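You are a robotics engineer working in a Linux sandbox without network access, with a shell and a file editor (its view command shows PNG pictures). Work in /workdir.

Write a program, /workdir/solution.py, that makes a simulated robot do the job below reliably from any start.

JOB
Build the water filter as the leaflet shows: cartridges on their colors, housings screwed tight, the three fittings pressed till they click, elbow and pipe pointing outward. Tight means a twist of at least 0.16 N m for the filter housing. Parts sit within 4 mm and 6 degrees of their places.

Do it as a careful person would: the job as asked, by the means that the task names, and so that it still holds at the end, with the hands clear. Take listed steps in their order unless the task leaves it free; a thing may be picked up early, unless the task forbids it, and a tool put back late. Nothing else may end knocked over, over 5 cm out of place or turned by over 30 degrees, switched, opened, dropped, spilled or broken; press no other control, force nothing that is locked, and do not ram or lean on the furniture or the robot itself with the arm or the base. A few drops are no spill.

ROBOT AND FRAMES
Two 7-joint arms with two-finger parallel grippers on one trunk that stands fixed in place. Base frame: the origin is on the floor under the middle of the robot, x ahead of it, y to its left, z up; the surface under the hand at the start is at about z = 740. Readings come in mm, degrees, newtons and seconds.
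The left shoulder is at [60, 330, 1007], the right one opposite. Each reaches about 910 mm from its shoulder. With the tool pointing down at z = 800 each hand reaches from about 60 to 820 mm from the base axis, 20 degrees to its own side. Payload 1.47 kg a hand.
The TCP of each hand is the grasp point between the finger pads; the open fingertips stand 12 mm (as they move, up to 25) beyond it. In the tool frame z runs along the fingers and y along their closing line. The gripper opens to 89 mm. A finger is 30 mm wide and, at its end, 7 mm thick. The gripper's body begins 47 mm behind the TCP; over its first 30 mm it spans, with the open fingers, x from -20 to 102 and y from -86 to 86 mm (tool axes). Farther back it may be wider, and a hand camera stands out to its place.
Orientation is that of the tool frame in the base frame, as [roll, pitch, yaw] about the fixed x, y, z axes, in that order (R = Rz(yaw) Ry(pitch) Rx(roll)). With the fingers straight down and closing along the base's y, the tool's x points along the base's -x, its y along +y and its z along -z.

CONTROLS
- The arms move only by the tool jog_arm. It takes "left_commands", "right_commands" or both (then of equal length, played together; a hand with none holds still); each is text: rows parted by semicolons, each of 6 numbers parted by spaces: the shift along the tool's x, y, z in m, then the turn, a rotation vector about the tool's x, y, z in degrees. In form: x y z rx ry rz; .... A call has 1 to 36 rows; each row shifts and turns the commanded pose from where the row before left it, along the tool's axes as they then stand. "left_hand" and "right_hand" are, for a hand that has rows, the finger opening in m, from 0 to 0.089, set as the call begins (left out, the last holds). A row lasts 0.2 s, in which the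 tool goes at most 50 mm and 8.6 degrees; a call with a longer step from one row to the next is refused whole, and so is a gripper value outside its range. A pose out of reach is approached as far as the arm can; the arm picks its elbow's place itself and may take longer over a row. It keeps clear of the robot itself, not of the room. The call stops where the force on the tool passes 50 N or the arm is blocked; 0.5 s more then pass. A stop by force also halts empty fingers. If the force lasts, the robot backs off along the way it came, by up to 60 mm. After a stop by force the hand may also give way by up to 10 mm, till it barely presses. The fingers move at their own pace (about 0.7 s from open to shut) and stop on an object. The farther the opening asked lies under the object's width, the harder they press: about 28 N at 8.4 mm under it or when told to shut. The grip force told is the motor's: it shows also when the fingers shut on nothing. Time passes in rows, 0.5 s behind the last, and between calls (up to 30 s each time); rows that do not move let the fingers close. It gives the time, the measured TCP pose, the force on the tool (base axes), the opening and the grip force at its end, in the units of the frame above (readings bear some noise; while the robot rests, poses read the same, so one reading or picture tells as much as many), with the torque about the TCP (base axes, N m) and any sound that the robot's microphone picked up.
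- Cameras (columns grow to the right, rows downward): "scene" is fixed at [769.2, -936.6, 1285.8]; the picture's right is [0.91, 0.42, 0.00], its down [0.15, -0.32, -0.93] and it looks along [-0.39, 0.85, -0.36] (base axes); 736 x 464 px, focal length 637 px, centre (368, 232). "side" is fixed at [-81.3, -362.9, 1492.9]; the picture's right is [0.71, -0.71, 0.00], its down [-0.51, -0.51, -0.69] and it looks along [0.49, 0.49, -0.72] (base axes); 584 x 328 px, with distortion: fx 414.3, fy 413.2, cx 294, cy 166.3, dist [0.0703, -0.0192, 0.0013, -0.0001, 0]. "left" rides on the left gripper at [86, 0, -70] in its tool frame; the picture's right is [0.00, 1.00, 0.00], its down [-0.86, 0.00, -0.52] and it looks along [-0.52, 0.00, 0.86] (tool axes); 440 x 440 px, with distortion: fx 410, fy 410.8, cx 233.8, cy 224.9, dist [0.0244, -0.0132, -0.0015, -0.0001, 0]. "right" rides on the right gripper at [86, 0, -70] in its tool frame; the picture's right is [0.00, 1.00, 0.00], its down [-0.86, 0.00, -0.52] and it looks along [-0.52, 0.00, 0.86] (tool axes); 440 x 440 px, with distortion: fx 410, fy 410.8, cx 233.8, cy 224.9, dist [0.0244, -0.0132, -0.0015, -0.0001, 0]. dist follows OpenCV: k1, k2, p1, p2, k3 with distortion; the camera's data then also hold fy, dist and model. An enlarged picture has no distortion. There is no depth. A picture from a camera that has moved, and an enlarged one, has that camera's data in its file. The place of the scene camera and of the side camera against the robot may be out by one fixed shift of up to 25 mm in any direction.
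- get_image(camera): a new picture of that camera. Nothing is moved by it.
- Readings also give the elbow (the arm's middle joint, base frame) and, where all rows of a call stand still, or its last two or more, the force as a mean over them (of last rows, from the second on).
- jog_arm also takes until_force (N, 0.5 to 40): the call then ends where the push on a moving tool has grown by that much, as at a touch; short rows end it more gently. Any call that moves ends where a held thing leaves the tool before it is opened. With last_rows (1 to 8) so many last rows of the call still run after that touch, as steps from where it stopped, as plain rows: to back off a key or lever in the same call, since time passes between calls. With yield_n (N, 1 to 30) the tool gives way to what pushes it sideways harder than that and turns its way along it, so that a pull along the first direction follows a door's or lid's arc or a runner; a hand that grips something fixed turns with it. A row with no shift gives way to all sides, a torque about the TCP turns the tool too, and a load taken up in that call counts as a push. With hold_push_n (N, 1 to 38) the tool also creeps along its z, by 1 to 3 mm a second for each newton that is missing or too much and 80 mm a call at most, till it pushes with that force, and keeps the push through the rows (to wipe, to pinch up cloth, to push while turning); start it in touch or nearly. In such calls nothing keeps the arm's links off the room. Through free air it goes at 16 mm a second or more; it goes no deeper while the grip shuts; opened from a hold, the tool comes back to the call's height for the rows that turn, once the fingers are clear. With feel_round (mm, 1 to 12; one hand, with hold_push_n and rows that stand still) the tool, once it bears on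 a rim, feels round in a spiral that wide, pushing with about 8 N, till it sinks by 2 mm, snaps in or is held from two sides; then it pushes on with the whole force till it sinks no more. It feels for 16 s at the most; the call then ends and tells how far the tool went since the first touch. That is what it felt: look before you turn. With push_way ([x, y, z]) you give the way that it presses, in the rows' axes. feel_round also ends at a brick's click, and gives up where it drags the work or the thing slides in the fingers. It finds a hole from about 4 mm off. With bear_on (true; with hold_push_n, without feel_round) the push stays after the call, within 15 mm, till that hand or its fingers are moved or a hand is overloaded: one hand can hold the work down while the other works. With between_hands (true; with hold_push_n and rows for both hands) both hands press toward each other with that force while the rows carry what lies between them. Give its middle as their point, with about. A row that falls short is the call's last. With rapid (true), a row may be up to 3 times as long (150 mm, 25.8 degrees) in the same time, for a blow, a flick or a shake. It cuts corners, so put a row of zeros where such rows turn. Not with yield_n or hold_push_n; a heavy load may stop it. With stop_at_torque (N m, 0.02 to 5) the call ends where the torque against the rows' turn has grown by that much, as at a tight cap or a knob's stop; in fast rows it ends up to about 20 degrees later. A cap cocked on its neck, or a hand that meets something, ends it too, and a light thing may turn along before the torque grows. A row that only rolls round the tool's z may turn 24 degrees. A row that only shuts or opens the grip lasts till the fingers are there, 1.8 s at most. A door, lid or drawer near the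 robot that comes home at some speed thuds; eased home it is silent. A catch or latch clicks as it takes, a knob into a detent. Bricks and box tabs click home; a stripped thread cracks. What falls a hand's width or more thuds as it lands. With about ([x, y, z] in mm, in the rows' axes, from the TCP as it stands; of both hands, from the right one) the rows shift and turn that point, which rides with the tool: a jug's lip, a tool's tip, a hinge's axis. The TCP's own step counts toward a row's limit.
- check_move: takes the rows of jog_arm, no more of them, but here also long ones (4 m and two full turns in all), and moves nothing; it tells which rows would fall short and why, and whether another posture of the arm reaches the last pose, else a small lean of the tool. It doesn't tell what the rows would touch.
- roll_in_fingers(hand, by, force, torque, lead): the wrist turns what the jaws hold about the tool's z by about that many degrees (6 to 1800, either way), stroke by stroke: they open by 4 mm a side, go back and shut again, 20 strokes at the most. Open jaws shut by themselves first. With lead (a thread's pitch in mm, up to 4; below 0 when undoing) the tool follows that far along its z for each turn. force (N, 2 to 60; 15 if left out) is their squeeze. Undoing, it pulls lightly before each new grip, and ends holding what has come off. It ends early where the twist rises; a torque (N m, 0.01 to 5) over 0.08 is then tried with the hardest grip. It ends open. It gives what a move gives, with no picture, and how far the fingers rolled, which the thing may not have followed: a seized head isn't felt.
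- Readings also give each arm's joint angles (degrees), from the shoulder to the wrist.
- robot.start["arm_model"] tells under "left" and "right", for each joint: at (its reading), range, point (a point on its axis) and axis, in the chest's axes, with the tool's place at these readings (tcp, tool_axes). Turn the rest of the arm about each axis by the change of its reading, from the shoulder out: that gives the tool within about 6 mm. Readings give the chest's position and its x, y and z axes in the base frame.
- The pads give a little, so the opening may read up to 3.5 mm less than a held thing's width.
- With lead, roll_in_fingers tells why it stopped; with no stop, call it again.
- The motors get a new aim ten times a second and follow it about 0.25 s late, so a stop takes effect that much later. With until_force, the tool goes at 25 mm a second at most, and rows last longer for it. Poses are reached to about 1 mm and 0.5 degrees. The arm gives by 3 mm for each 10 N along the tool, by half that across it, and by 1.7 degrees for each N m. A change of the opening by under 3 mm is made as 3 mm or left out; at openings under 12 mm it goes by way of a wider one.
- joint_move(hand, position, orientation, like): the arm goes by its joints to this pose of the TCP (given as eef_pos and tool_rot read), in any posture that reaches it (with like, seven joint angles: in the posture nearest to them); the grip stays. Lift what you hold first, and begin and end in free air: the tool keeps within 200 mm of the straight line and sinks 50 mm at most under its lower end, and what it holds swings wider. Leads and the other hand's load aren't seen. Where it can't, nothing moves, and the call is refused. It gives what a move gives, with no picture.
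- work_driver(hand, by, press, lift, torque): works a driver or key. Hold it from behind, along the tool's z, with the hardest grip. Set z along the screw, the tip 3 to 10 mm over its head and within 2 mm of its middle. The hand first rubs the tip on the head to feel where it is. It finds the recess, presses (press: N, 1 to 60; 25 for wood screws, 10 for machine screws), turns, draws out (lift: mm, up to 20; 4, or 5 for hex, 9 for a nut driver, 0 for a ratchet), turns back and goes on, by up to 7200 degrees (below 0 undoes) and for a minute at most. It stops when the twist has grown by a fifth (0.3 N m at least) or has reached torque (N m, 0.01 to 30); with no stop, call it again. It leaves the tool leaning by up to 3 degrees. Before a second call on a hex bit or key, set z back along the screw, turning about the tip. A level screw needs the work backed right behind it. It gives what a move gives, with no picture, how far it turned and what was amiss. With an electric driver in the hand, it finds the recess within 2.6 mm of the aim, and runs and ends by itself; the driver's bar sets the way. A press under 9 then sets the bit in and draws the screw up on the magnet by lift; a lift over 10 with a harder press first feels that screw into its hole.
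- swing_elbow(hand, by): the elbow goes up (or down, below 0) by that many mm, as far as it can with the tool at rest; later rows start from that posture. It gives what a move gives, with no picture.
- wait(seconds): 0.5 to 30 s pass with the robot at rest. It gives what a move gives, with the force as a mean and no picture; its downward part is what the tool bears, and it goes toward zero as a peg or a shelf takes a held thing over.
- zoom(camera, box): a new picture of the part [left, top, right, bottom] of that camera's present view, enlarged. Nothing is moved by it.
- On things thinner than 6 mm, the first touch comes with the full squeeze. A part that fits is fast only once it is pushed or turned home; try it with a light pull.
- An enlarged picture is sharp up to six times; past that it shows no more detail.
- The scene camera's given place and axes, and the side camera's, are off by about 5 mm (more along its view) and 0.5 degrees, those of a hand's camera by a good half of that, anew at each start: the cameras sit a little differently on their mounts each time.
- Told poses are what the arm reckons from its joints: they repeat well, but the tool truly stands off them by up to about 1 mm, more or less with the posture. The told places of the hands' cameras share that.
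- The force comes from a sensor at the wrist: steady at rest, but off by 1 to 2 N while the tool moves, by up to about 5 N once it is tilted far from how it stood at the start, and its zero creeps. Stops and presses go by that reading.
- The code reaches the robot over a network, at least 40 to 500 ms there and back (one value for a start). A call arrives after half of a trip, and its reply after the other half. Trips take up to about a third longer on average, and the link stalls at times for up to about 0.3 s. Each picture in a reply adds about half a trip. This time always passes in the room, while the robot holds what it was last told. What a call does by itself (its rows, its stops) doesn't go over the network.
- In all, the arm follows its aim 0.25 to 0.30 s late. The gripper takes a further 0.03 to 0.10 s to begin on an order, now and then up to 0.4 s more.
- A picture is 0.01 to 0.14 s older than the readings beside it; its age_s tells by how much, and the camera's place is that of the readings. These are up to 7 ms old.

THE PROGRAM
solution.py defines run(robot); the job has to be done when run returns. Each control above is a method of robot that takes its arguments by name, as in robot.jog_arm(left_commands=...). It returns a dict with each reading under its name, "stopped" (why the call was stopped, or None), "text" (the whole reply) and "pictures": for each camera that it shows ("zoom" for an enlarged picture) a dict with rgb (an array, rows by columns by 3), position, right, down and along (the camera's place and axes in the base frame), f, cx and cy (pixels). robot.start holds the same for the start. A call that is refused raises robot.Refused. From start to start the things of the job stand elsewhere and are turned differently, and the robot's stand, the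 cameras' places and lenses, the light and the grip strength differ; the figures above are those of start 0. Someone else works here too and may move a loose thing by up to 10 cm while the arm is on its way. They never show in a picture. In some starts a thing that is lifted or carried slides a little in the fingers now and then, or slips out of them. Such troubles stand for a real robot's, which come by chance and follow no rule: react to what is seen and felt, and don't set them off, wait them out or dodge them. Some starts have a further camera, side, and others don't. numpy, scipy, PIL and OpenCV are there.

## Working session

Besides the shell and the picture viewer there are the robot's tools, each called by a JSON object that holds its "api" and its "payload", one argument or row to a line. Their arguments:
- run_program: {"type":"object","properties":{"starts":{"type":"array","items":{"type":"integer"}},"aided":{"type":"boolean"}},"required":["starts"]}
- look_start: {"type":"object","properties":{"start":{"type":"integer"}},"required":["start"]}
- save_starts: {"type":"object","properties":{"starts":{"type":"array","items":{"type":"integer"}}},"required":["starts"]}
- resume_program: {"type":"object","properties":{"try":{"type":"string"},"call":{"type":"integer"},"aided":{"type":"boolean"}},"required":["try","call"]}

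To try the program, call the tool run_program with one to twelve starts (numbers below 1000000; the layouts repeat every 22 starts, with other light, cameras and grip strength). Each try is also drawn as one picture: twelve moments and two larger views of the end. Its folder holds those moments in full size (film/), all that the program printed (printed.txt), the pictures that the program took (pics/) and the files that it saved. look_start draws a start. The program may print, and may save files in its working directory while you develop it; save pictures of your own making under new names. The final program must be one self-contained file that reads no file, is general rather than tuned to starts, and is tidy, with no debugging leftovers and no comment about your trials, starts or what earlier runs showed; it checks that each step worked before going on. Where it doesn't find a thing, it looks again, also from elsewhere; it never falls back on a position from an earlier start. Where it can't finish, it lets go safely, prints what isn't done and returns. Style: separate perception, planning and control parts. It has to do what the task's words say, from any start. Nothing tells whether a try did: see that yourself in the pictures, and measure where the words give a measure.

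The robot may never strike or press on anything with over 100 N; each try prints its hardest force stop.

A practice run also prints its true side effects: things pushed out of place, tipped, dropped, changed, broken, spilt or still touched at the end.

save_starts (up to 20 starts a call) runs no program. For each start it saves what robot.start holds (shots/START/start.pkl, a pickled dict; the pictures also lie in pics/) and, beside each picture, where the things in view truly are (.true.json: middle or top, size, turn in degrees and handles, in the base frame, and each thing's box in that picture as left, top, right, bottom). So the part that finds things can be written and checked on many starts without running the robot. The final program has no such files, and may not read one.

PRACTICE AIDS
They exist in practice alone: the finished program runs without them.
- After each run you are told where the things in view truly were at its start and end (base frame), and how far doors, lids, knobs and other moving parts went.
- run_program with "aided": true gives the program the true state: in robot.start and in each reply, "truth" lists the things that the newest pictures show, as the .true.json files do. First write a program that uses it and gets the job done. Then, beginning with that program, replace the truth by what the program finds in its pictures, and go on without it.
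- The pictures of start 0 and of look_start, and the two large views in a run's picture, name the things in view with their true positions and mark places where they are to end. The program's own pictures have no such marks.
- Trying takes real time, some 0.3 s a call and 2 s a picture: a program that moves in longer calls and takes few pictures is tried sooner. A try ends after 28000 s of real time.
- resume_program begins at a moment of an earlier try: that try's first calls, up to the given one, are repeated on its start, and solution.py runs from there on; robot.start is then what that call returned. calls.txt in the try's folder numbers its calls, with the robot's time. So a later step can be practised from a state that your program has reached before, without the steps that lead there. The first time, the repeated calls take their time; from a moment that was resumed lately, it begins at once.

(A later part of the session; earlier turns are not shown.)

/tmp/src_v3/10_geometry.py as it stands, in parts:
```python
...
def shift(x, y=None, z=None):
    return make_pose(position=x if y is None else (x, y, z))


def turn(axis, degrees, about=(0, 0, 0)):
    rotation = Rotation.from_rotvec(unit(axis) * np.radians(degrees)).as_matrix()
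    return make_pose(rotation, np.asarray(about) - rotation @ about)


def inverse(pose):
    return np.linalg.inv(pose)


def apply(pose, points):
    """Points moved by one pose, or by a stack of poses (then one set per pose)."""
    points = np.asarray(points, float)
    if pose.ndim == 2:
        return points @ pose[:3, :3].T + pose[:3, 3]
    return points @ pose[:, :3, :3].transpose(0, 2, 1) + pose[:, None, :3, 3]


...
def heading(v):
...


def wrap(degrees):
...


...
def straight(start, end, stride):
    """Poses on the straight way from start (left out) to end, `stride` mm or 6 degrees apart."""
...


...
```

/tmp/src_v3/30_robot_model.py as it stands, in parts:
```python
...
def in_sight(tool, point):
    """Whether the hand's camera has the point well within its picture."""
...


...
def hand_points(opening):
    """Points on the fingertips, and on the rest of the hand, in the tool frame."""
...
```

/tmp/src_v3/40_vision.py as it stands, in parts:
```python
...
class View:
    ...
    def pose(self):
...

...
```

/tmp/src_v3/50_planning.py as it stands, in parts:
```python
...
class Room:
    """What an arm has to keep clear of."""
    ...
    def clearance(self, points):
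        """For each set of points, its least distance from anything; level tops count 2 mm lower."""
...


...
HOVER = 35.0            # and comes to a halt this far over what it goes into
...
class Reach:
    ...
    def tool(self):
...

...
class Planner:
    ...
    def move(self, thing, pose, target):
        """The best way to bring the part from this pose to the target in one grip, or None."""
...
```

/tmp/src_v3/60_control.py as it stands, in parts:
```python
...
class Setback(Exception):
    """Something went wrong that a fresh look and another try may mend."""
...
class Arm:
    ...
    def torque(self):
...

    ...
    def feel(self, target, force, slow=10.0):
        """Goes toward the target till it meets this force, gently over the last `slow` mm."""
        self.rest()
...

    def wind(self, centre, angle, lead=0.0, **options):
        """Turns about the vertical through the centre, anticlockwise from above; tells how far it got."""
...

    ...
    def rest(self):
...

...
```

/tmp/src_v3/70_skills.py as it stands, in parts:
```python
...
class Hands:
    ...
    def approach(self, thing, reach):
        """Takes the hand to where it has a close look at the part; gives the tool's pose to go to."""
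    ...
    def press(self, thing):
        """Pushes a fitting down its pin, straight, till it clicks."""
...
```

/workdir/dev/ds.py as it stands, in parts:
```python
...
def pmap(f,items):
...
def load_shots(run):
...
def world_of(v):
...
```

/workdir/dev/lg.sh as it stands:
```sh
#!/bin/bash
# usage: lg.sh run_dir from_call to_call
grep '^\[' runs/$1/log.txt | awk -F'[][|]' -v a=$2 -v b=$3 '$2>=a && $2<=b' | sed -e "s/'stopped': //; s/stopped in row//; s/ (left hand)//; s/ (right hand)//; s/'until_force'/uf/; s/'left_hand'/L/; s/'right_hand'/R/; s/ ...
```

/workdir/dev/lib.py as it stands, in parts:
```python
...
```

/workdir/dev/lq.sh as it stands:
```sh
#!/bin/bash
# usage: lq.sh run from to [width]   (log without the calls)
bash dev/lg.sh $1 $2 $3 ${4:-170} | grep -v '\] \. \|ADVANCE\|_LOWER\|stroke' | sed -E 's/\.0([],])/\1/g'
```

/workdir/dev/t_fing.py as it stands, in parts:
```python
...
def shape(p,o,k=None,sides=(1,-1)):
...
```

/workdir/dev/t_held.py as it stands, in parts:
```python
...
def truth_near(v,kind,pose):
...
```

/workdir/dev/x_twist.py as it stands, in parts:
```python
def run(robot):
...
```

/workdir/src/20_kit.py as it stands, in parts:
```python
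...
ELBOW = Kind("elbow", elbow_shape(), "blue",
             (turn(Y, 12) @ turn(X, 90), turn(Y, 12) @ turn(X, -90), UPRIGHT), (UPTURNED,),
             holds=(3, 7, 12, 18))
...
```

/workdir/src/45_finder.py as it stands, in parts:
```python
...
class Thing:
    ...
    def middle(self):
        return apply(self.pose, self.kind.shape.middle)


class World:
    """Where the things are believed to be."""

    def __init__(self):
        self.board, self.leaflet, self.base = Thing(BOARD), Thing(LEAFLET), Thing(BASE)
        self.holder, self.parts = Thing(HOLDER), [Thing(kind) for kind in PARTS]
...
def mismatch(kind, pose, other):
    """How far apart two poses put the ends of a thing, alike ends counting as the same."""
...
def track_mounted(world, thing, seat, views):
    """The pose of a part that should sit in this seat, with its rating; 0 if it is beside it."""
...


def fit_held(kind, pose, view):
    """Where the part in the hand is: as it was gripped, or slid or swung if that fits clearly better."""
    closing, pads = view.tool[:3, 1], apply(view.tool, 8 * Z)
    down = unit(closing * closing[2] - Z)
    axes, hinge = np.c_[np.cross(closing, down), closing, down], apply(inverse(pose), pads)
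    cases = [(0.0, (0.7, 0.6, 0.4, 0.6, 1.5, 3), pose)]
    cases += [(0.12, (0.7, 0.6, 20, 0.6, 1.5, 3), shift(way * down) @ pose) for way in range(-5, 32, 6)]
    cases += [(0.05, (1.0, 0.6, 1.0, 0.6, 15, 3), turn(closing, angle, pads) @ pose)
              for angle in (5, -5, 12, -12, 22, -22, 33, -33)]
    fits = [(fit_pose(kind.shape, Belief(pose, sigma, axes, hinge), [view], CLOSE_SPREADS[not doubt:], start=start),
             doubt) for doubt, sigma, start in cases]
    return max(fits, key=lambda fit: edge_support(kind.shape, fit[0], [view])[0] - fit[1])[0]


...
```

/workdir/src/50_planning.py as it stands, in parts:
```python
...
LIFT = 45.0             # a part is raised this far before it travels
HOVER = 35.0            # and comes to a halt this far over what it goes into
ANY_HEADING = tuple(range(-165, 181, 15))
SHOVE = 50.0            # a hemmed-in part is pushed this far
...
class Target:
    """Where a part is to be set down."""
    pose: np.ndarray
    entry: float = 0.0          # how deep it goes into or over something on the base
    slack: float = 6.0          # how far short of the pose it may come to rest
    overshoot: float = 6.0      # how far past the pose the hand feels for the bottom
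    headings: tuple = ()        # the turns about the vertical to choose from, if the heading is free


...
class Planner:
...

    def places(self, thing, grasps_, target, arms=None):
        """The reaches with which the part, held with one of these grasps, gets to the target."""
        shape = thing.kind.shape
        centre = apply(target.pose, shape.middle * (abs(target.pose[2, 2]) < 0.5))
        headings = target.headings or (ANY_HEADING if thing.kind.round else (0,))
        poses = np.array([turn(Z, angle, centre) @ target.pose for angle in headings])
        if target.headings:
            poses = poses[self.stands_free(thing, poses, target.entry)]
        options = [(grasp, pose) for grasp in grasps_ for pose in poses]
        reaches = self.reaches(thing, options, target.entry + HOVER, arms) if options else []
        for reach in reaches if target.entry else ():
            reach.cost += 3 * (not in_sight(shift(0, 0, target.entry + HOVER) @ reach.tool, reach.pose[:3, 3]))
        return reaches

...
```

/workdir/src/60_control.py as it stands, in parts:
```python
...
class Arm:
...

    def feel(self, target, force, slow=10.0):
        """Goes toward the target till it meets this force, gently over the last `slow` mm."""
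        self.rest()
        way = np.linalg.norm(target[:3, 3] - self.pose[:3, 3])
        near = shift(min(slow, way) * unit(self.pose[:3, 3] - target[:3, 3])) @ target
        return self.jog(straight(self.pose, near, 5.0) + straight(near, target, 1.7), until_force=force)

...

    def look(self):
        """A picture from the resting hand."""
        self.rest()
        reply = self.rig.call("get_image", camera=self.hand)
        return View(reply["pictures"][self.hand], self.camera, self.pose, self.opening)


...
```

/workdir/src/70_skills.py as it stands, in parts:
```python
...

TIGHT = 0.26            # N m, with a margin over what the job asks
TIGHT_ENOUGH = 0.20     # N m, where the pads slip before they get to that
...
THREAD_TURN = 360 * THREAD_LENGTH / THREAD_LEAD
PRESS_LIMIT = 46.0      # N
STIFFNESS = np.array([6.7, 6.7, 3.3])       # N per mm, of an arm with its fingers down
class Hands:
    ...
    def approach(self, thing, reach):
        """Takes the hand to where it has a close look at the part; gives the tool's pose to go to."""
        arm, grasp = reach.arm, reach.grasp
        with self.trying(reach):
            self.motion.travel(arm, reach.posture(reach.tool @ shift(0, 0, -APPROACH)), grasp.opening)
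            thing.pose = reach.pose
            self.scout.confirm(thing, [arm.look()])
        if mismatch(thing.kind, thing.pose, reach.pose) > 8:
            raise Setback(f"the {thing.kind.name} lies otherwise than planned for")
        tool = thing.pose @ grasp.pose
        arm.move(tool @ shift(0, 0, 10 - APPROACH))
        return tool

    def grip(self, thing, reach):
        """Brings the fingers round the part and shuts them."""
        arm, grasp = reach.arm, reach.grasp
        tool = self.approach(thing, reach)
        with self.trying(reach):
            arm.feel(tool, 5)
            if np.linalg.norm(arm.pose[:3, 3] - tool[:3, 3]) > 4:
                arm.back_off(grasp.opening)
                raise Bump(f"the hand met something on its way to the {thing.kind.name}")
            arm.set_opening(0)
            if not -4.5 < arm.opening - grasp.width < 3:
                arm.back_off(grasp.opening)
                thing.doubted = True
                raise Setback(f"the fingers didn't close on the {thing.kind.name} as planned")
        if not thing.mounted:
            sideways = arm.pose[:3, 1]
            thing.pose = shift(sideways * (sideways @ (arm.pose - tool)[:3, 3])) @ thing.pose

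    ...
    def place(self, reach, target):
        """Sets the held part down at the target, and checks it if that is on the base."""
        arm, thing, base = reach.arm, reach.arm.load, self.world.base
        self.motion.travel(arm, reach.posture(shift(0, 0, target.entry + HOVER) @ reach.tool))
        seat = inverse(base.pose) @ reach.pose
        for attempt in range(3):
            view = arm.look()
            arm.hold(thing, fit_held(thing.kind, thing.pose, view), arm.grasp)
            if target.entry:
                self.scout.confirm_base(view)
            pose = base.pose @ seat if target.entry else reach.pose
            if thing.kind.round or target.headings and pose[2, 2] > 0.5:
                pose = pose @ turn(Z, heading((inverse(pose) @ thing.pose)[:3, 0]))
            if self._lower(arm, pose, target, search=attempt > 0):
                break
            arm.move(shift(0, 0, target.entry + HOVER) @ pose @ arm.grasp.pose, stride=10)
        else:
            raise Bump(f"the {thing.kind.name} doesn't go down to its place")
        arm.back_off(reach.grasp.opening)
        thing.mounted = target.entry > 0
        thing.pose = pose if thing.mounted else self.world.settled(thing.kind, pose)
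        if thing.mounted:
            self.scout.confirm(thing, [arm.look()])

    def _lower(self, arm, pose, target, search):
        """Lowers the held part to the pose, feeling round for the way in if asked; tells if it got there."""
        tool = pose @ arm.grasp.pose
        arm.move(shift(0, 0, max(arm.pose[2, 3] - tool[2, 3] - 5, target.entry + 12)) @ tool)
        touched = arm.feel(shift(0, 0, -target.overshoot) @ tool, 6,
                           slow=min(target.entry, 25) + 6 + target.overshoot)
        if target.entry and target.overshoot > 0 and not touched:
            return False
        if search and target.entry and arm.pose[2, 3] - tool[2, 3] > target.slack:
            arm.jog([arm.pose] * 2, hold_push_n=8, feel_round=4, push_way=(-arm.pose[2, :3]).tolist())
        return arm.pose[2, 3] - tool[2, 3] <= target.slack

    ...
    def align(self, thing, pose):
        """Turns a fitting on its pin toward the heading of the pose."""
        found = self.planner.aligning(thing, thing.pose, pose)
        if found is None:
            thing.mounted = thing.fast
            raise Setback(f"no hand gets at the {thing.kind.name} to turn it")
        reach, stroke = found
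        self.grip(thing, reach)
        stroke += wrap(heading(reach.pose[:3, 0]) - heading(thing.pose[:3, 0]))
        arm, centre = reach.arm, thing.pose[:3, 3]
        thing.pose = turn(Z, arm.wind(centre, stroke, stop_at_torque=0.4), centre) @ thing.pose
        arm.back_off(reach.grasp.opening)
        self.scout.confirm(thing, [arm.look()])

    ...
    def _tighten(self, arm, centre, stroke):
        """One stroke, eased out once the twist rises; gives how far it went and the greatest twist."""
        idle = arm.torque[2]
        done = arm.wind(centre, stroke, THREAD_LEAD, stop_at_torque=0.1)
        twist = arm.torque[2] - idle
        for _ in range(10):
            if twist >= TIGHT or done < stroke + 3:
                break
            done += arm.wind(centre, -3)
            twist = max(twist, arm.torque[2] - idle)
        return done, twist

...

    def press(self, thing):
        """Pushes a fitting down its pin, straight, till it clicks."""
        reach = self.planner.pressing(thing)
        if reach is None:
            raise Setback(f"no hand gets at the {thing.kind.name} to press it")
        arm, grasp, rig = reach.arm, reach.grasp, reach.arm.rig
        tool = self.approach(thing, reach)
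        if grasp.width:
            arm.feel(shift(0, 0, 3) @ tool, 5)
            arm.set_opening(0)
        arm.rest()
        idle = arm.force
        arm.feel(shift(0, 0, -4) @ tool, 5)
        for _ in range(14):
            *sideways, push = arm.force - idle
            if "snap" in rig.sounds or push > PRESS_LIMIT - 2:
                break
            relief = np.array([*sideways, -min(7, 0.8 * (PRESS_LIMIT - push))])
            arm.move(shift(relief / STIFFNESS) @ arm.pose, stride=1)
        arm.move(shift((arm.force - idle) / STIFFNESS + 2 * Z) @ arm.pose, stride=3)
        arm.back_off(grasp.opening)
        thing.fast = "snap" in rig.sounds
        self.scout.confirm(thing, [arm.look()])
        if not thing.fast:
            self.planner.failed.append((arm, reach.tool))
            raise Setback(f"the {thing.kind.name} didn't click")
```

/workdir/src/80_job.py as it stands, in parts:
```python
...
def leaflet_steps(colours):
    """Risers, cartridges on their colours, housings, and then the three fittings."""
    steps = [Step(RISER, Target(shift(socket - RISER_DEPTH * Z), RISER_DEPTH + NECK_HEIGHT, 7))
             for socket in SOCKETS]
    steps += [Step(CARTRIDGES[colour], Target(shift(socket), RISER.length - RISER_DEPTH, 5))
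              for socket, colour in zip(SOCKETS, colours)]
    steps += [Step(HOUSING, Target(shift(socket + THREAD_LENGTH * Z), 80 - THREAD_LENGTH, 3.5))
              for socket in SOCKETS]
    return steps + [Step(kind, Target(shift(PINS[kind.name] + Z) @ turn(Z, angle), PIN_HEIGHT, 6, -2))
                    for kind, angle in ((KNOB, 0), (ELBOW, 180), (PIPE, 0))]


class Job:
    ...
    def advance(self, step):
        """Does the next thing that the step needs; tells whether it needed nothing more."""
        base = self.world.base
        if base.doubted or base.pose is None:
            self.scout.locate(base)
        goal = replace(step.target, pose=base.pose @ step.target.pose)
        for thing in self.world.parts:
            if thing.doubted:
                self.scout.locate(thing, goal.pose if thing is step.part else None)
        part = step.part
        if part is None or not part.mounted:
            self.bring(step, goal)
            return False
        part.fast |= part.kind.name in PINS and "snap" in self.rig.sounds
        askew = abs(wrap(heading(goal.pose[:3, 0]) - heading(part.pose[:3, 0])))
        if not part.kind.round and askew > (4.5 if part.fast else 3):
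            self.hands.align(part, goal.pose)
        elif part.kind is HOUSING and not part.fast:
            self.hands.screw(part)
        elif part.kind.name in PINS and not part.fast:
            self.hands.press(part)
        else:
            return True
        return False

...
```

```bash
cd /workdir; sed -n 1,8p dev/t_held.py; cat > dev/t_head.py <<'E'
import os
exec(open('/workdir/dev/t_held.py').read().split('def one')[0])
def one(run):
    out=[]
    for v in load_shots(run):
        w=world_of(v)
        if v.tag not in('approach','place','align','press') or v.load: continue
        cand=[p for p in w.parts if p.mounted and not p.kind.round]
        if not cand: continue
        th=min(cand,key=lambda p:np.linalg.norm(p.points-v.tool[:3,3],axis=1).min())
        if np.linalg.norm(th.points-v.tool[:3,3],axis=1).min()>100: continue
        t=truth_near(v,th.kind,th.pose)
        if not t: continue
        r,p=track_mounted(w,th,th.pose,[v]); b=[x for x in v.truth if 'base' in x['name'] or 'manifold' in x['name']]
        off=180*(th.kind is ELBOW)
        out.append(f"{run[1:3]}_{run.split('start')[1]}:{v.n} {v.tag[:3]} {th.kind.name} r{r:.2f} prior{wrap(heading(th.pose[:3,0])+off-t['yaw']):+.1f} err{wrap(heading(p[:3,0])+off-t['yaw']):+.1f} base{wrap(heading(w.base.pose[:3,0])-b[0]['yaw']) if b else 99:+.1f}")
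    return out
for o in pmap(one,[os.path.basename(r) for r in sorted(glob.glob('/workdir/runs/01[56]*'))]):
    print(' | '.join(o))
E
python3 dev/t_head.py
```

```text
import os
exec(open('/workdir/dev/ds.py').read())
def truth_near(v,kind,pose):
    tr=[t for t in v.truth or [] if all(w in t['name'] for w in kind.name.split())]
    m=apply(pose,kind.shape.middle); return min(tr,key=lambda t:np.linalg.norm(m-t['centre'])) if tr else None
def one(run):
    out=''
    for v in load_shots(run):
15_3:421 pla elbow r0.79 prior+0.1 err+0.8 base-0.2 | 15_3:427 app elbow r0.68 prior+0.1 err+0.6 base-0.2 | 15_3:436 ali elbow r0.63 prior-1.8 err+0.1 base-0.2 | 15_3:440 app elbow r0.70 prior+0.3 err+1.7 base-0.2 | 15_3:457 pre elbow r0.72 prior+2.1 err+1.9 base-0.2 | 15_3:481 pla pipe r0.70 prior-0.2 err+0.1 base-0.4 | 15_3:487 app pipe r0.52 prior+0.1 err+0.4 base-0.4 | 15_3:496 ali pipe r0.62 prior+0.7 err-0.1 base-0.4 | 15_3:501 app pipe r0.71 prior-0.1 err-0.1 base-0.4 | 15_3:521 pre pipe r0.67 prior-0.1 err-0.2 base-0.4
15_4:428 pla elbow r0.74 prior-1.8 err+0.6 base+0.2 | 15_4:434 app elbow r0.81 prior-0.1 err+0.1 base+0.2 | 15_4:443 ali elbow r0.81 prior+1.9 err+0.8 base+0.2 | 15_4:448 app elbow r0.74 prior+0.8 err+0.5 base+0.2 | 15_4:457 ali elbow r0.73 prior+0.4 err+0.4 base+0.2 | 15_4:461 app elbow r0.66 prior+1.8 err-0.1 base+0.2 | 15_4:478 pre elbow r0.67 prior+0.3 err+0.2 base+0.2 | 15_4:501 pla pipe r0.54 prior+0.4 err+0.2 base+0.0 | 15_4:507 app pipe r0.69 prior+0.2 err+0.2 base+0.0 | 15_4:516 ali pipe r0.56 prior-0.3 err-0.9 base+0.0 | 15_4:520 app pipe r0.61 prior-0.9 err-0.6 base+0.0 | 15_4:529 ali pipe r0.72 prior-0.1 err-0.0 base+0.0 | 15_4:534 app pipe r0.55 prior-0.0 err+0.1 base+0.0 | 15_4:553 pre pipe r0.55 prior+1.1 err+0.2 base+0.0
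15_5:464 pla elbow r0.75 prior+1.7 err+0.3 base+0.6 | 15_5:468 app elbow r0.73 prior-0.4 err+0.1 base+0.6 | 15_5:477 ali elbow r0.77 prior-2.0 err+0.4 base+0.6 | 15_5:481 app elbow r0.74 prior-0.5 err+0.4 base+0.6 | 15_5:490 ali elbow r0.78 prior+1.5 err+0.5 base+0.6 | 15_5:494 app elbow r0.71 prior+0.6 err+0.7 base+0.6 | 15_5:512 pre elbow r0.70 prior+0.9 err+0.6 base+0.6 | 15_5:537 pla pipe r0.59 prior-0.4 err-0.2 base+0.4 | 15_5:541 app pipe r0.58 prior-0.2 err-0.7 base+0.4 | 15_5:550 ali pipe r0.65 prior-0.5 err-0.5 base+0.4 | 15_5:555 app pipe r0.63 prior-0.5 err+0.1 base+0.4 | 15_5:574 pre pipe r0.63 prior-0.9 err-0.2 base+0.4
15_6:442 pla elbow r0.72 prior-0.0 err+0.6 base+0.4 | 15_6:448 app elbow r0.70 prior-0.1 err+0.2 base+0.4 | 15_6:457 ali elbow r0.73 prior+1.0 err+0.8 base+0.4 | 15_6:461 app elbow r0.71 prior+0.9 err+0.4 base+0.4 | 15_6:479 pre elbow r0.69 prior-0.1 err+0.0 base+0.4 | 15_6:507 pla pipe r0.65 prior-6.6 err-4.4 base+0.3 | 15_6:512 app pipe r0.53 prior-4.4 err-3.2 base+0.3 | 15_6:521 ali pipe r0.50 prior-2.7 err-1.3 base+0.3 | 15_6:526 app pipe r0.57 prior-1.3 err-0.7 base+0.3 | 15_6:547 pre pipe r0.57 prior+0.3 err+0.4 base+0.3
16_66:402 pla elbow r0.66 prior-2.0 err+0.3 base-0.3 | 16_66:408 app elbow r0.66 prior+0.1 err+0.2 base-0.3 | 16_66:417 ali elbow r0.66 prior-2.4 err+0.1 base-0.3 | 16_66:422 app elbow r0.70 prior+0.1 err+0.3 base-0.3 | 16_66:431 ali elbow r0.71 prior+3.2 err+0.8 base-0.3 | 16_66:435 app elbow r0.68 prior+1.6 err+1.5 base-0.3 | 16_66:452 pre elbow r0.70 prior+2.0 err+2.1 base-0.3 | 16_66:479 pla pipe r0.43 prior-16.0 err-17.8 base-0.2 | 16_66:485 app pipe r0.46 prior-6.8 err-3.2 base-0.2 | 16_66:494 ali pipe r0.58 prior-1.3 err+0.2 base-0.2 | 16_66:501 app pipe r0.69 prior+0.2 err-0.3 base-0.2 | 16_66:521 pre pipe r0.65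 prior-0.3 err-0.5 base-0.2
16_67:412 pla elbow r0.72 prior+1.4 err-0.2 base+0.5 | 16_67:417 app elbow r0.74 prior-1.3 err+1.5 base+0.5 | 16_67:426 ali elbow r0.70 prior+0.3 err+1.4 base+0.5 | 16_67:430 app elbow r0.68 prior+1.3 err-0.1 base+0.5 | 16_67:447 pre elbow r0.69 prior+0.4 err-0.2 base+0.5 | 16_67:469 pla pipe r0.58 prior-0.7 err-0.4 base+0.6 | 16_67:473 app pipe r0.57 prior-0.4 err+0.6 base+0.6 | 16_67:482 ali pipe r0.46 prior+0.8 err-0.5 base+0.6 | 16_67:486 app pipe r0.65 prior-0.5 err+0.5 base+0.6 | 16_67:495 ali pipe r0.66 prior-0.2 err+0.3 base+0.6 | 16_67:500 app pipe r0.63 prior+0.3 err-0.1 base+0.6 | 16_67:519 pre pipe r0.58 prior-0.1 err-0.1 base+0.6
16_68:452 pla elbow r0.74 prior-0.9 err-0.4 base+0.0 | 16_68:457 app elbow r0.74 prior-2.2 err-0.4 base+0.0 | 16_68:466 ali elbow r0.69 prior+0.3 err-0.2 base+0.0 | 16_68:472 app elbow r0.71 prior-0.3 err-0.2 base+0.0 | 16_68:481 ali elbow r0.69 prior+1.1 err+0.6 base+0.0 | 16_68:485 app elbow r0.65 prior+1.5 err+1.5 base+0.0 | 16_68:502 pre elbow r0.67 prior+2.9 err+2.1 base+0.0 | 16_68:529 pla pipe r0.64 prior+8.8 err+10.6 base+0.1 | 16_68:535 app pipe r0.53 prior+10.6 err+9.6 base+0.1 | 16_68:544 ali pipe r0.49 prior-0.8 err-0.3 base+0.1 | 16_68:549 app pipe r0.62 prior-0.3 err-0.5 base+0.1 | 16_68:567 pre pipe r0.62 prior-0.5 err-0.5 base+0.1
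16_73:481 pla elbow r0.75 prior+3.5 err+0.9 base-0.0 | 16_73:486 app elbow r0.75 prior-0.1 err+0.3 base-0.0 | 16_73:495 ali elbow r0.70 prior+0.3 err+0.3 base-0.0 | 16_73:501 app elbow r0.67 prior+0.2 err+0.9 base-0.0 | 16_73:510 ali elbow r0.67 prior+3.7 err+1.4 base-0.0 | 16_73:514 app elbow r0.66 prior+2.1 err+1.8 base-0.0 | 16_73:533 pre elbow r0.66 prior+2.2 err+2.0 base-0.0 | 16_73:561 pla pipe r0.52 prior-4.4 err-2.1 base+0.1 | 16_73:565 app pipe r0.45 prior-2.1 err-0.9 base+0.1 | 16_73:574 ali pipe r0.45 prior+0.3 err+1.8 base+0.1 | 16_73:579 app pipe r0.66 prior+1.8 err-0.0 base+0.1 | 16_73:596 pre pipe r0.62 prior-1.0 err+0.2 base+0.1
16_74:485 pla elbow r0.71 prior-0.3 err+0.6 base-0.3 | 16_74:489 app elbow r0.68 prior+0.4 err+0.3 base-0.3 | 16_74:498 ali elbow r0.70 prior+0.6 err+0.0 base-0.3 | 16_74:501 app elbow r0.70 prior+0.0 err+0.2 base-0.3 | 16_74:510 ali elbow r0.70 prior+0.4 err+0.3 base-0.3 | 16_74:514 app elbow r0.66 prior+0.2 err+0.7 base-0.3 | 16_74:531 pre elbow r0.66 prior+1.2 err+1.4 base-0.3 | 16_74:592 pla pipe r0.50 prior+0.3 err-0.1 base-0.4 | 16_74:598 app pipe r0.59 prior-0.1 err+0.2 base-0.4 | 16_74:607 ali pipe r0.59 prior+0.5 err+0.4 base-0.4 | 16_74:612 app pipe r0.61 prior+0.4 err+0.2 base-0.4 | 16_74:635 pre pipe r0.57 prior+0.2 err-0.2 base-0.4
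16_75:454 pla elbow r0.77 prior-0.9 err+0.1 base-0.0 | 16_75:459 app elbow r0.66 prior-1.1 err+0.4 base-0.0 | 16_75:468 ali elbow r0.66 prior+0.0 err+0.7 base-0.0 | 16_75:471 app elbow r0.76 prior+0.6 err+0.9 base-0.0 | 16_75:480 ali elbow r0.78 prior-0.3 err+0.3 base-0.0 | 16_75:485 app elbow r0.71 prior+0.4 err+1.5 base-0.0 | 16_75:506 pre elbow r0.72 prior+2.0 err+1.6 base-0.0 | 16_75:547 pla pipe r0.59 prior-0.1 err+0.3 base-0.0 | 16_75:552 app pipe r0.50 prior+0.3 err+1.0 base-0.0 | 16_75:561 ali pipe r0.55 prior-0.2 err-0.9 base-0.0 | 16_75:566 app pipe r0.66 prior-0.9 err-0.3 base-0.0 | 16_75:583 pre pipe r0.69 prior+0.7 err+0.2 base-0.0
```

```bash
cd /workdir; cp -r src /tmp/src_v4; cat > /tmp/e1.py <<'E'
import sys; sys.path.insert(0,'/workdir/dev'); from ed import *
sub('70','TIGHT = 0.26 ','TIGHT = 0.24 ')
sub('70','''        idle = arm.torque[2]
        done = arm.wind''','''        idle = arm.idle_twist()
        done = arm.wind''')
sub('60','''    def look(self):''','''    def idle_twist(self):
        """The torque about the vertical that the resting hand reads."""
        twists = []
        for _ in range(3):
            self.rest()
            twists.append(self.torque[2])
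        return np.median(twists)

    def look(self):''')
sub('60','''    def feel(self, target, force, slow=10.0):
        """Goes toward the target till it meets this force, gently over the last `slow` mm."""''','''    def feel(self, target, force, slow=10.0, stride=1.7):
        """Goes toward the target till it meets this force, by short strides over the last `slow` mm."""''')
sub('60','straight(near, target, 1.7)','straight(near, target, stride)')
# approach: keep the fingertips clear after the refit
sub('70','''        if mismatch(thing.kind, thing.pose, reach.pose) > 8:
            raise Setback(f"the {thing.kind.name} lies otherwise than planned for")
        tool = thing.pose @ grasp.pose
        arm.move''','''        tool = self.planner.adapted(thing, reach)
        if tool is None:
            raise Setback(f"the {thing.kind.name} lies otherwise than planned for")
        arm.move''')
sub('50','''    def places(self, thing, grasps_, target, arms=None):''','''    def adapted(self, thing, reach):
        """The tool's pose for a reach, as the part is now known to lie; None if it no longer suits."""
        tools = np.array([shift(0, 0, rise) @ thing.pose @ reach.grasp.pose for rise in np.arange(0, 3.1, 0.5)])
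        gaps = Room(self.world, (thing,)).clearance(apply(tools, hand_points(reach.grasp.opening)[0]))
        best = np.argmax(gaps >= min(gaps.max() - 0.3, 3.0))
        return tools[best] if gaps[best] > 1.5 and mismatch(thing.kind, thing.pose, reach.pose) < 8 else None

    def places(self, thing, grasps_, target, arms=None):''')
# place: higher hover, guarded way down to the look
sub('50','''HOVER = 35.0            # and comes to a halt this far over what it goes into
''','''HOVER = 52.0            # and comes to a halt this far over what it goes into
POISE = 28.0            # from this far over that, its seat in the fingers is looked at
''')
sub('50','in_sight(shift(0, 0, target.entry + HOVER)','in_sight(shift(0, 0, target.entry + POISE)')
sub('70','''        seat = inverse(base.pose) @ reach.pose
''','''        if arm.feel(shift(0, 0, target.entry + POISE) @ reach.tool, 4, slow=0):
            arm.move(shift(0, 0, 15) @ arm.pose)
        seat = inverse(base.pose) @ reach.pose
''')
sub('70','arm.move(shift(0, 0, target.entry + HOVER) @ pose @ arm.grasp.pose, stride=10)','arm.move(shift(0, 0, target.entry + POISE) @ pose @ arm.grasp.pose, stride=10)')
cut('70','''        touched = arm.feel(shift(0, 0, -target.overshoot)''','''        if search and''','''        touched = arm.feel(shift(0, 0, -OVERSHOOT) @ tool, target.touch, stride=target.touch / 4.5,
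                           slow=min(target.entry, 25) + 6 + OVERSHOOT)
        if target.entry and not touched:
            return False
''')
sub('70','''PRESS_LIMIT =''','''OVERSHOOT = 7.0         # how far past a part's place the hand feels for the bottom
PRESS_LIMIT =''')
sub('50','''    overshoot: float = 6.0      # how far past the pose the hand feels for the bottom
''','''    touch: float = 6.0          # the force, in N, that tells that it has come to rest
''')
sub('80','PIN_HEIGHT, 6, -2))','PIN_HEIGHT, 6, 3.5))')
# headings
sub('80','''        askew = abs(wrap(heading(goal.pose[:3, 0]) - heading(part.pose[:3, 0])))
        if not part.kind.round and askew > (4.5 if part.fast else 3):
''','''        if part.askew(goal.pose) > (6 if part.fast else 2.5):
''')
sub('80','self.hands.press(part)','self.hands.press(part, goal.pose)')
sub('45','''        return apply(self.pose, self.kind.shape.middle)


class World''','''        return apply(self.pose, self.kind.shape.middle)

    def askew(self, pose):
        """How far the upright thing is turned from the heading of a pose, if it has a heading."""
        return 0.0 if self.kind.round else abs(wrap(heading(pose[:3, 0]) - heading(self.pose[:3, 0])))


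class World''')
sub('70','''    def press(self, thing):
        """Pushes a fitting down its pin, straight, till it clicks."""''','''    def press(self, thing, pose):
        """Pushes a fitting down its pin till it clicks, unless a close look shows it askew of the pose."""''')
sub('70','''        tool = self.approach(thing, reach)
        if grasp.width:''','''        tool = self.approach(thing, reach)
        if thing.askew(pose) > 3.5:
            return
        if grasp.width:''')
sub('70','''        thing.pose = turn(Z, arm.wind(centre, stroke, stop_at_torque=0.4), centre) @ thing.pose
''','''        done = arm.wind(centre, stroke, stop_at_torque=0.15 if thing.fast else 0.4)
        thing.pose = turn(Z, done, centre) @ thing.pose
''')
E
python3 /tmp/e1.py; grep -n "overshoot" src/*.py dev/*.py; sed -n 1,60p dev/t_plan.py; bash dev/lq.sh 016_start66 490 503 220
```

```text
import os; os.environ['OMP_NUM_THREADS']=os.environ['OPENBLAS_NUM_THREADS']='1'
exec(open('/workdir/dev/ds.py').read())
class FakeArm:
    def __init__(s,hand,st):
        chest=make_pose(np.array(st["chest axes"]).T,st["chest position"]); s.hand=hand; s.chain=Chain(st['arm_model'][hand],chest)
        side=1 if hand=='left' else -1
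        s.parking=s.chain.postures((shift(290,side*440,1120)@turn(Z,180+side*25)@FINGERS_DOWN)[None])[0][0]; s.joints=s.parking
st=pickle.load(open('/workdir/shots/0/start.pkl','rb'))
def sim(w,name):
    arms=[FakeArm(h,st) for h in HANDS]; P=Planner(w,arms); line=f'{name}: '; t0=time.time()
    for stp in leaflet_steps(('white','black','orange')):
        kind=stp.kind; goal=replace(stp.target,pose=w.base.pose@stp.target.pose)
        cands=sorted([p for p in w.parts if p.kind is kind and not p.mounted],key=lambda p:np.linalg.norm(p.middle-goal.pose[:3,3]))
        for step in range(4):
            t1=time.time()
            for th in cands:
                m=P.plan(th,goal)
                if m: break
            if not m: line+=f'{kind.name[:3]}:NONE '; th.pose=goal.pose; break
            cands=[th]; arm=m.pick.arm; ch=arm.chain
            if P.active not in (None,arm): P.active.joints=P.active.parking
            P.active=arm
            q=ch.follow(m.pick.joints,(m.pick.tool@shift(0,0,-APPROACH))[None])[0][0]
            a=route(ch,P.room(arm),arm.joints,q,m.pick.grasp.opening)
            q0=ch.follow(m.pick.joints,(shift(0,0,45)@m.pick.tool)[None])[0][0]; q1=ch.follow(m.place.joints,(shift(0,0,m.target.entry+HOVER)@m.place.tool)[None])[0][0]
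            b=route(ch,P.room(arm,(th,)),q0,q1,m.pick.grasp.width,apply(inverse(m.pick.grasp.pose),kind.shape.points))
            arm.joints=ch.follow(m.place.joints,(m.place.tool@shift(0,0,-APPROACH))[None])[0][0]
            th.pose=m.place.pose
            tag='' if m.target is goal else '~' if m.target.entry else '>'+('S' if th.pose[2,2]>.5 else 'L')
            line+=f'{kind.name[:3]}{tag}{arm.hand[0].upper()}{m.pick.grasp.tilt:.0f}c{m.cost:.0f}{"" if a is not None and b is not None else "[NOROUTE]"}{f"({time.time()-t1:.0f}s)" if time.time()-t1>8 else ""} '
            if m.target.entry: break
        else: line+='LOOP '; th.pose=goal.pose
        th.mounted=True
        for k in range(5):
            if kind.round or abs(wrap(heading(goal.pose[:3,0])-heading(th.pose[:3,0])))<3: break
            f=P.aligning(th,th.pose,goal.pose)
            if not f: line+='turn:NONE '; break
            line+=f'turn{f[0].grasp.tilt:.0f}/{f[1]:.0f} '; th.pose=turn(Z,f[1],th.pose[:3,3])@th.pose
        if kind is HOUSING:
            t1=time.time(); f=P.turning(th,th.pose,-STROKE); line+=f'scr{f[0].grasp.tilt:.0f}/{-f[1]:.0f}({time.time()-t1:.0f}s) ' if f else 'scr:NONE '
        th.pose=goal.pose
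        if kind in (KNOB,ELBOW,PIPE):
            b=P.pressing(th); line+=f'press{b.grasp.tilt:.0f}c{b.cost:.0f} ' if b else 'press:NONE '
    return line+f't={time.time()-t0:.0f}'
def one(s): return sim(load_world(s),s)
if __name__=='__main__':
    for l in pmap(one,[int(a) for a in sys.argv[1:]] or [start_of(p) for p in DATA if start_of(p) not in (22,23,25)]): print(l,flush=True)
[494|906] mounted pipe 0.58 [354.1 -9. 850.6] d[0.4 -0.7 0.1] r[-0.2 -0.1 1.5] head-88.8 true[354, -10, 851] tilt0 yaw-89.0
[494|906] PRESS pipe
[494|906] APPROACH left tilt40 w10 h69 play5.0 c0.0 at[348.7 15.1 854.8] z[0.64, 0.01, -0.77] q[42 -3 15 148 -72 34 120]
[495|907] SETBACK the left arm has no free way
[495|907] PRESS pipe
[495|907] APPROACH left tilt40 w10 h69 play5.0 c0.0 at[348.7 15.1 854.8] z[0.64, 0.01, -0.77] q[42 -3 15 148 -72 34 -60]
[495|907] SETBACK the left arm has no free way
[495|907] PRESS pipe
[495|907] APPROACH right tilt40 w10 h69 play5.0 c0.4 at[350. 18.4 854.8] z[0.46, -0.45, -0.76] q[65 17 2 120 -41 67 135]
[501|919] mounted pipe 0.69 [354.7 -10.1 850.5] d[0.5 -1.1 -0.1] r[-1.4 -0.8 -0.5] head-89.3 true[354, -10, 851] tilt0 yaw-89.0
```

```bash
cd /workdir; python3 - <<'E'
import sys; sys.path.insert(0,'/workdir/dev'); from ed import *
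sub('45','for way in range(-5, 32, 6)]','for way in range(-5, 44, 6)]')
E
ls dev/world_*; time python3 dev/t_plan.py
```

```text
dev/world_22.pkl
dev/world_23.pkl
dev/world_24.pkl
dev/world_25.pkl
dev/world_44.pkl
dev/world_45.pkl
dev/world_47.pkl
dev/world_48.pkl
dev/world_49.pkl
dev/world_50.pkl
dev/world_52.pkl
dev/world_53.pkl
dev/world_54.pkl
dev/world_56.pkl
dev/world_57.pkl
dev/world_58.pkl
44: risL0c1 risL0c1 risL0c1 whiL0c0 blaL0c0 oraL0c0 houL60c1 scr0/300(1s) houL52c2 scr0/300(1s) houL52c2 scr0/300(1s) knoL15c2 press20c0 elb~L45c4 turn15/-86 turn15/-19 press0c1 pip~L70c5 turn0/135 press40c0 t=17
45: risR0c1 risR0c0 risR0c1 whiL0c1 blaL0c0 oraL0c0 houL60c1 scr0/300(1s) hou>SL90c4 houL0c0 scr0/300(1s) houL60c2 scr0/300(1s) knoL15c2 press20c0 elb~L38c3 turn15/-90 turn15/-30 press0c0 pip~R52c5 turn0/190 turn0/20 press40c0 t=20
47: risR0c1 risR0c0 risR0c0 whiL0c1 blaL0c0 oraL0c0 houR52c2 scr0/300(1s) houR52c2 scr0/270(1s) houL70c5 scr0/300(1s) knoR15c2 press20c0 elb>LL90c6 elb~L70c4 turn15/-90 press0c1 pip~R70c6 turn0/210 press40c0 t=24
48: risL0c1 risL0c1 risL15c1 whiL0c0 blaL0c0 oraL0c0 houL90c7 scr0/300(1s) houL60c3 scr0/300(1s) hou>SR60c4 houL0c1 scr0/300(1s) knoL15c2 press20c0 elb~L70c4 turn30/126 turn15/39 press0c0 pip~R70c5 turn0/200 turn0/10 press40c0 t=19
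49: risR0c1 risR0c0 risR0c0 whiL0c1 blaL0c0 oraL0c0 houL52c1 scr0/300(1s) houL60c3 scr0/300(1s) houL52c1 scr0/300(1s) knoL15c2 press20c0 elb~L70c6 turn15/-78 turn15/-87 press0c0 pip~L70c4 turn0/75 press40c0 t=17
50: risR0c1 risR0c0 risR0c0 whiL0c1 blaL0c0 oraL0c0 houR52c2 scr0/300(1s) hou>SL70c3 houL0c0 scr0/290(1s) houL90c5 scr0/280(1s) knoR15c2 press20c0 elb~L70c5 turn15/-75 press0c0 pip~R45c4 turn0/165 press40c0 t=18
52: risL0c1 risL0c1 risL0c0 whiL0c0 blaL0c0 oraL52c2 houL60c3 scr0/300(1s) houL60c2 scr0/300(1s) houL90c6 scr0/300(1s) knoL15c2 press20c0 elb~L45c4 turn30/-105 press0c1 pip>LL90c4 pip~L60c4 turn0/135 press40c0 t=22
53: risR0c1 risR0c0 risR0c0 whiR0c0 blaR0c0 oraL0c1 houL90c7 scr0/300(1s) houL52c2 scr0/300(1s) houR60c6 scr0/290(1s) knoR15c2 press20c0 elb~L38c4 turn30/-105 press0c1 pip~R45c4 turn0/210 press40c0 t=18
54: risR0c1 risR0c0 risR0c1 whiL0c1 blaL0c0 oraL0c0 houL60c1 scr0/300(1s) houR45c6 scr0/300(1s) houR52c1 scr0/300(1s) knoR15c2 press20c0 elb~R38c4 turn30/126 turn15/39 press0c0 pip~R45c5 turn0/210 press40c0 t=17
56: risR0c1 risR0c1 risR0c0 whiR0c1 blaR0c0 oraR0c0 houR52c1 scr0/300(1s) houL70c6 scr0/300(1s) houL52c1 scr0/300(1s) knoL15c2 press20c0 elb>LL90c5(10s) elb~L38c4 turn15/87 turn15/48 press0c1 pip~R45c5 turn0/195 press40c0 t=28
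57: risR0c1 risR0c0 risR0c0 whiL52c4 blaL0c0 oraL0c0 houR52c2 scr0/300(1s) houL45c2 scr0/300(1s) houL60c1 scr0/300(1s) knoR15c2 press20c0 elb>SL70c9 elbL30c3 press0c1 pip~L70c4 turn0/195 press40c0 t=25
58: risR0c1 risR0c1 risR0c1 whiL52c3 blaL0c0 oraL0c0 houL60c2 scr0/300(1s) houL52c2 scr0/300(1s) houL70c6 scr0/300(1s) knoL15c2 press20c0 elb~R45c4 turn15/-90 press0c0 pip>LR70c5(9s) pip~L60c5 turn0/120 press40c0 t=30
24: risR0c1 risR0c0 risR0c0 whiR0c0 blaR0c0 oraR0c0 houL52c2 scr0/300(1s) houL52c2 scr0/300(1s) houR60c2 scr0/270(1s) knoR15c2 press20c0 elb>LL90c6 elb~L38c4 turn15/87 turn15/48 press0c1 pip~R45c4 turn0/105 press40c0 t=24
real	2m23.723s
user	4m35.663s
sys	0m3.146s
```

```bash
cd /workdir; python3 dev/lib.py dev/debug.py
```

```text
2596 lines
```

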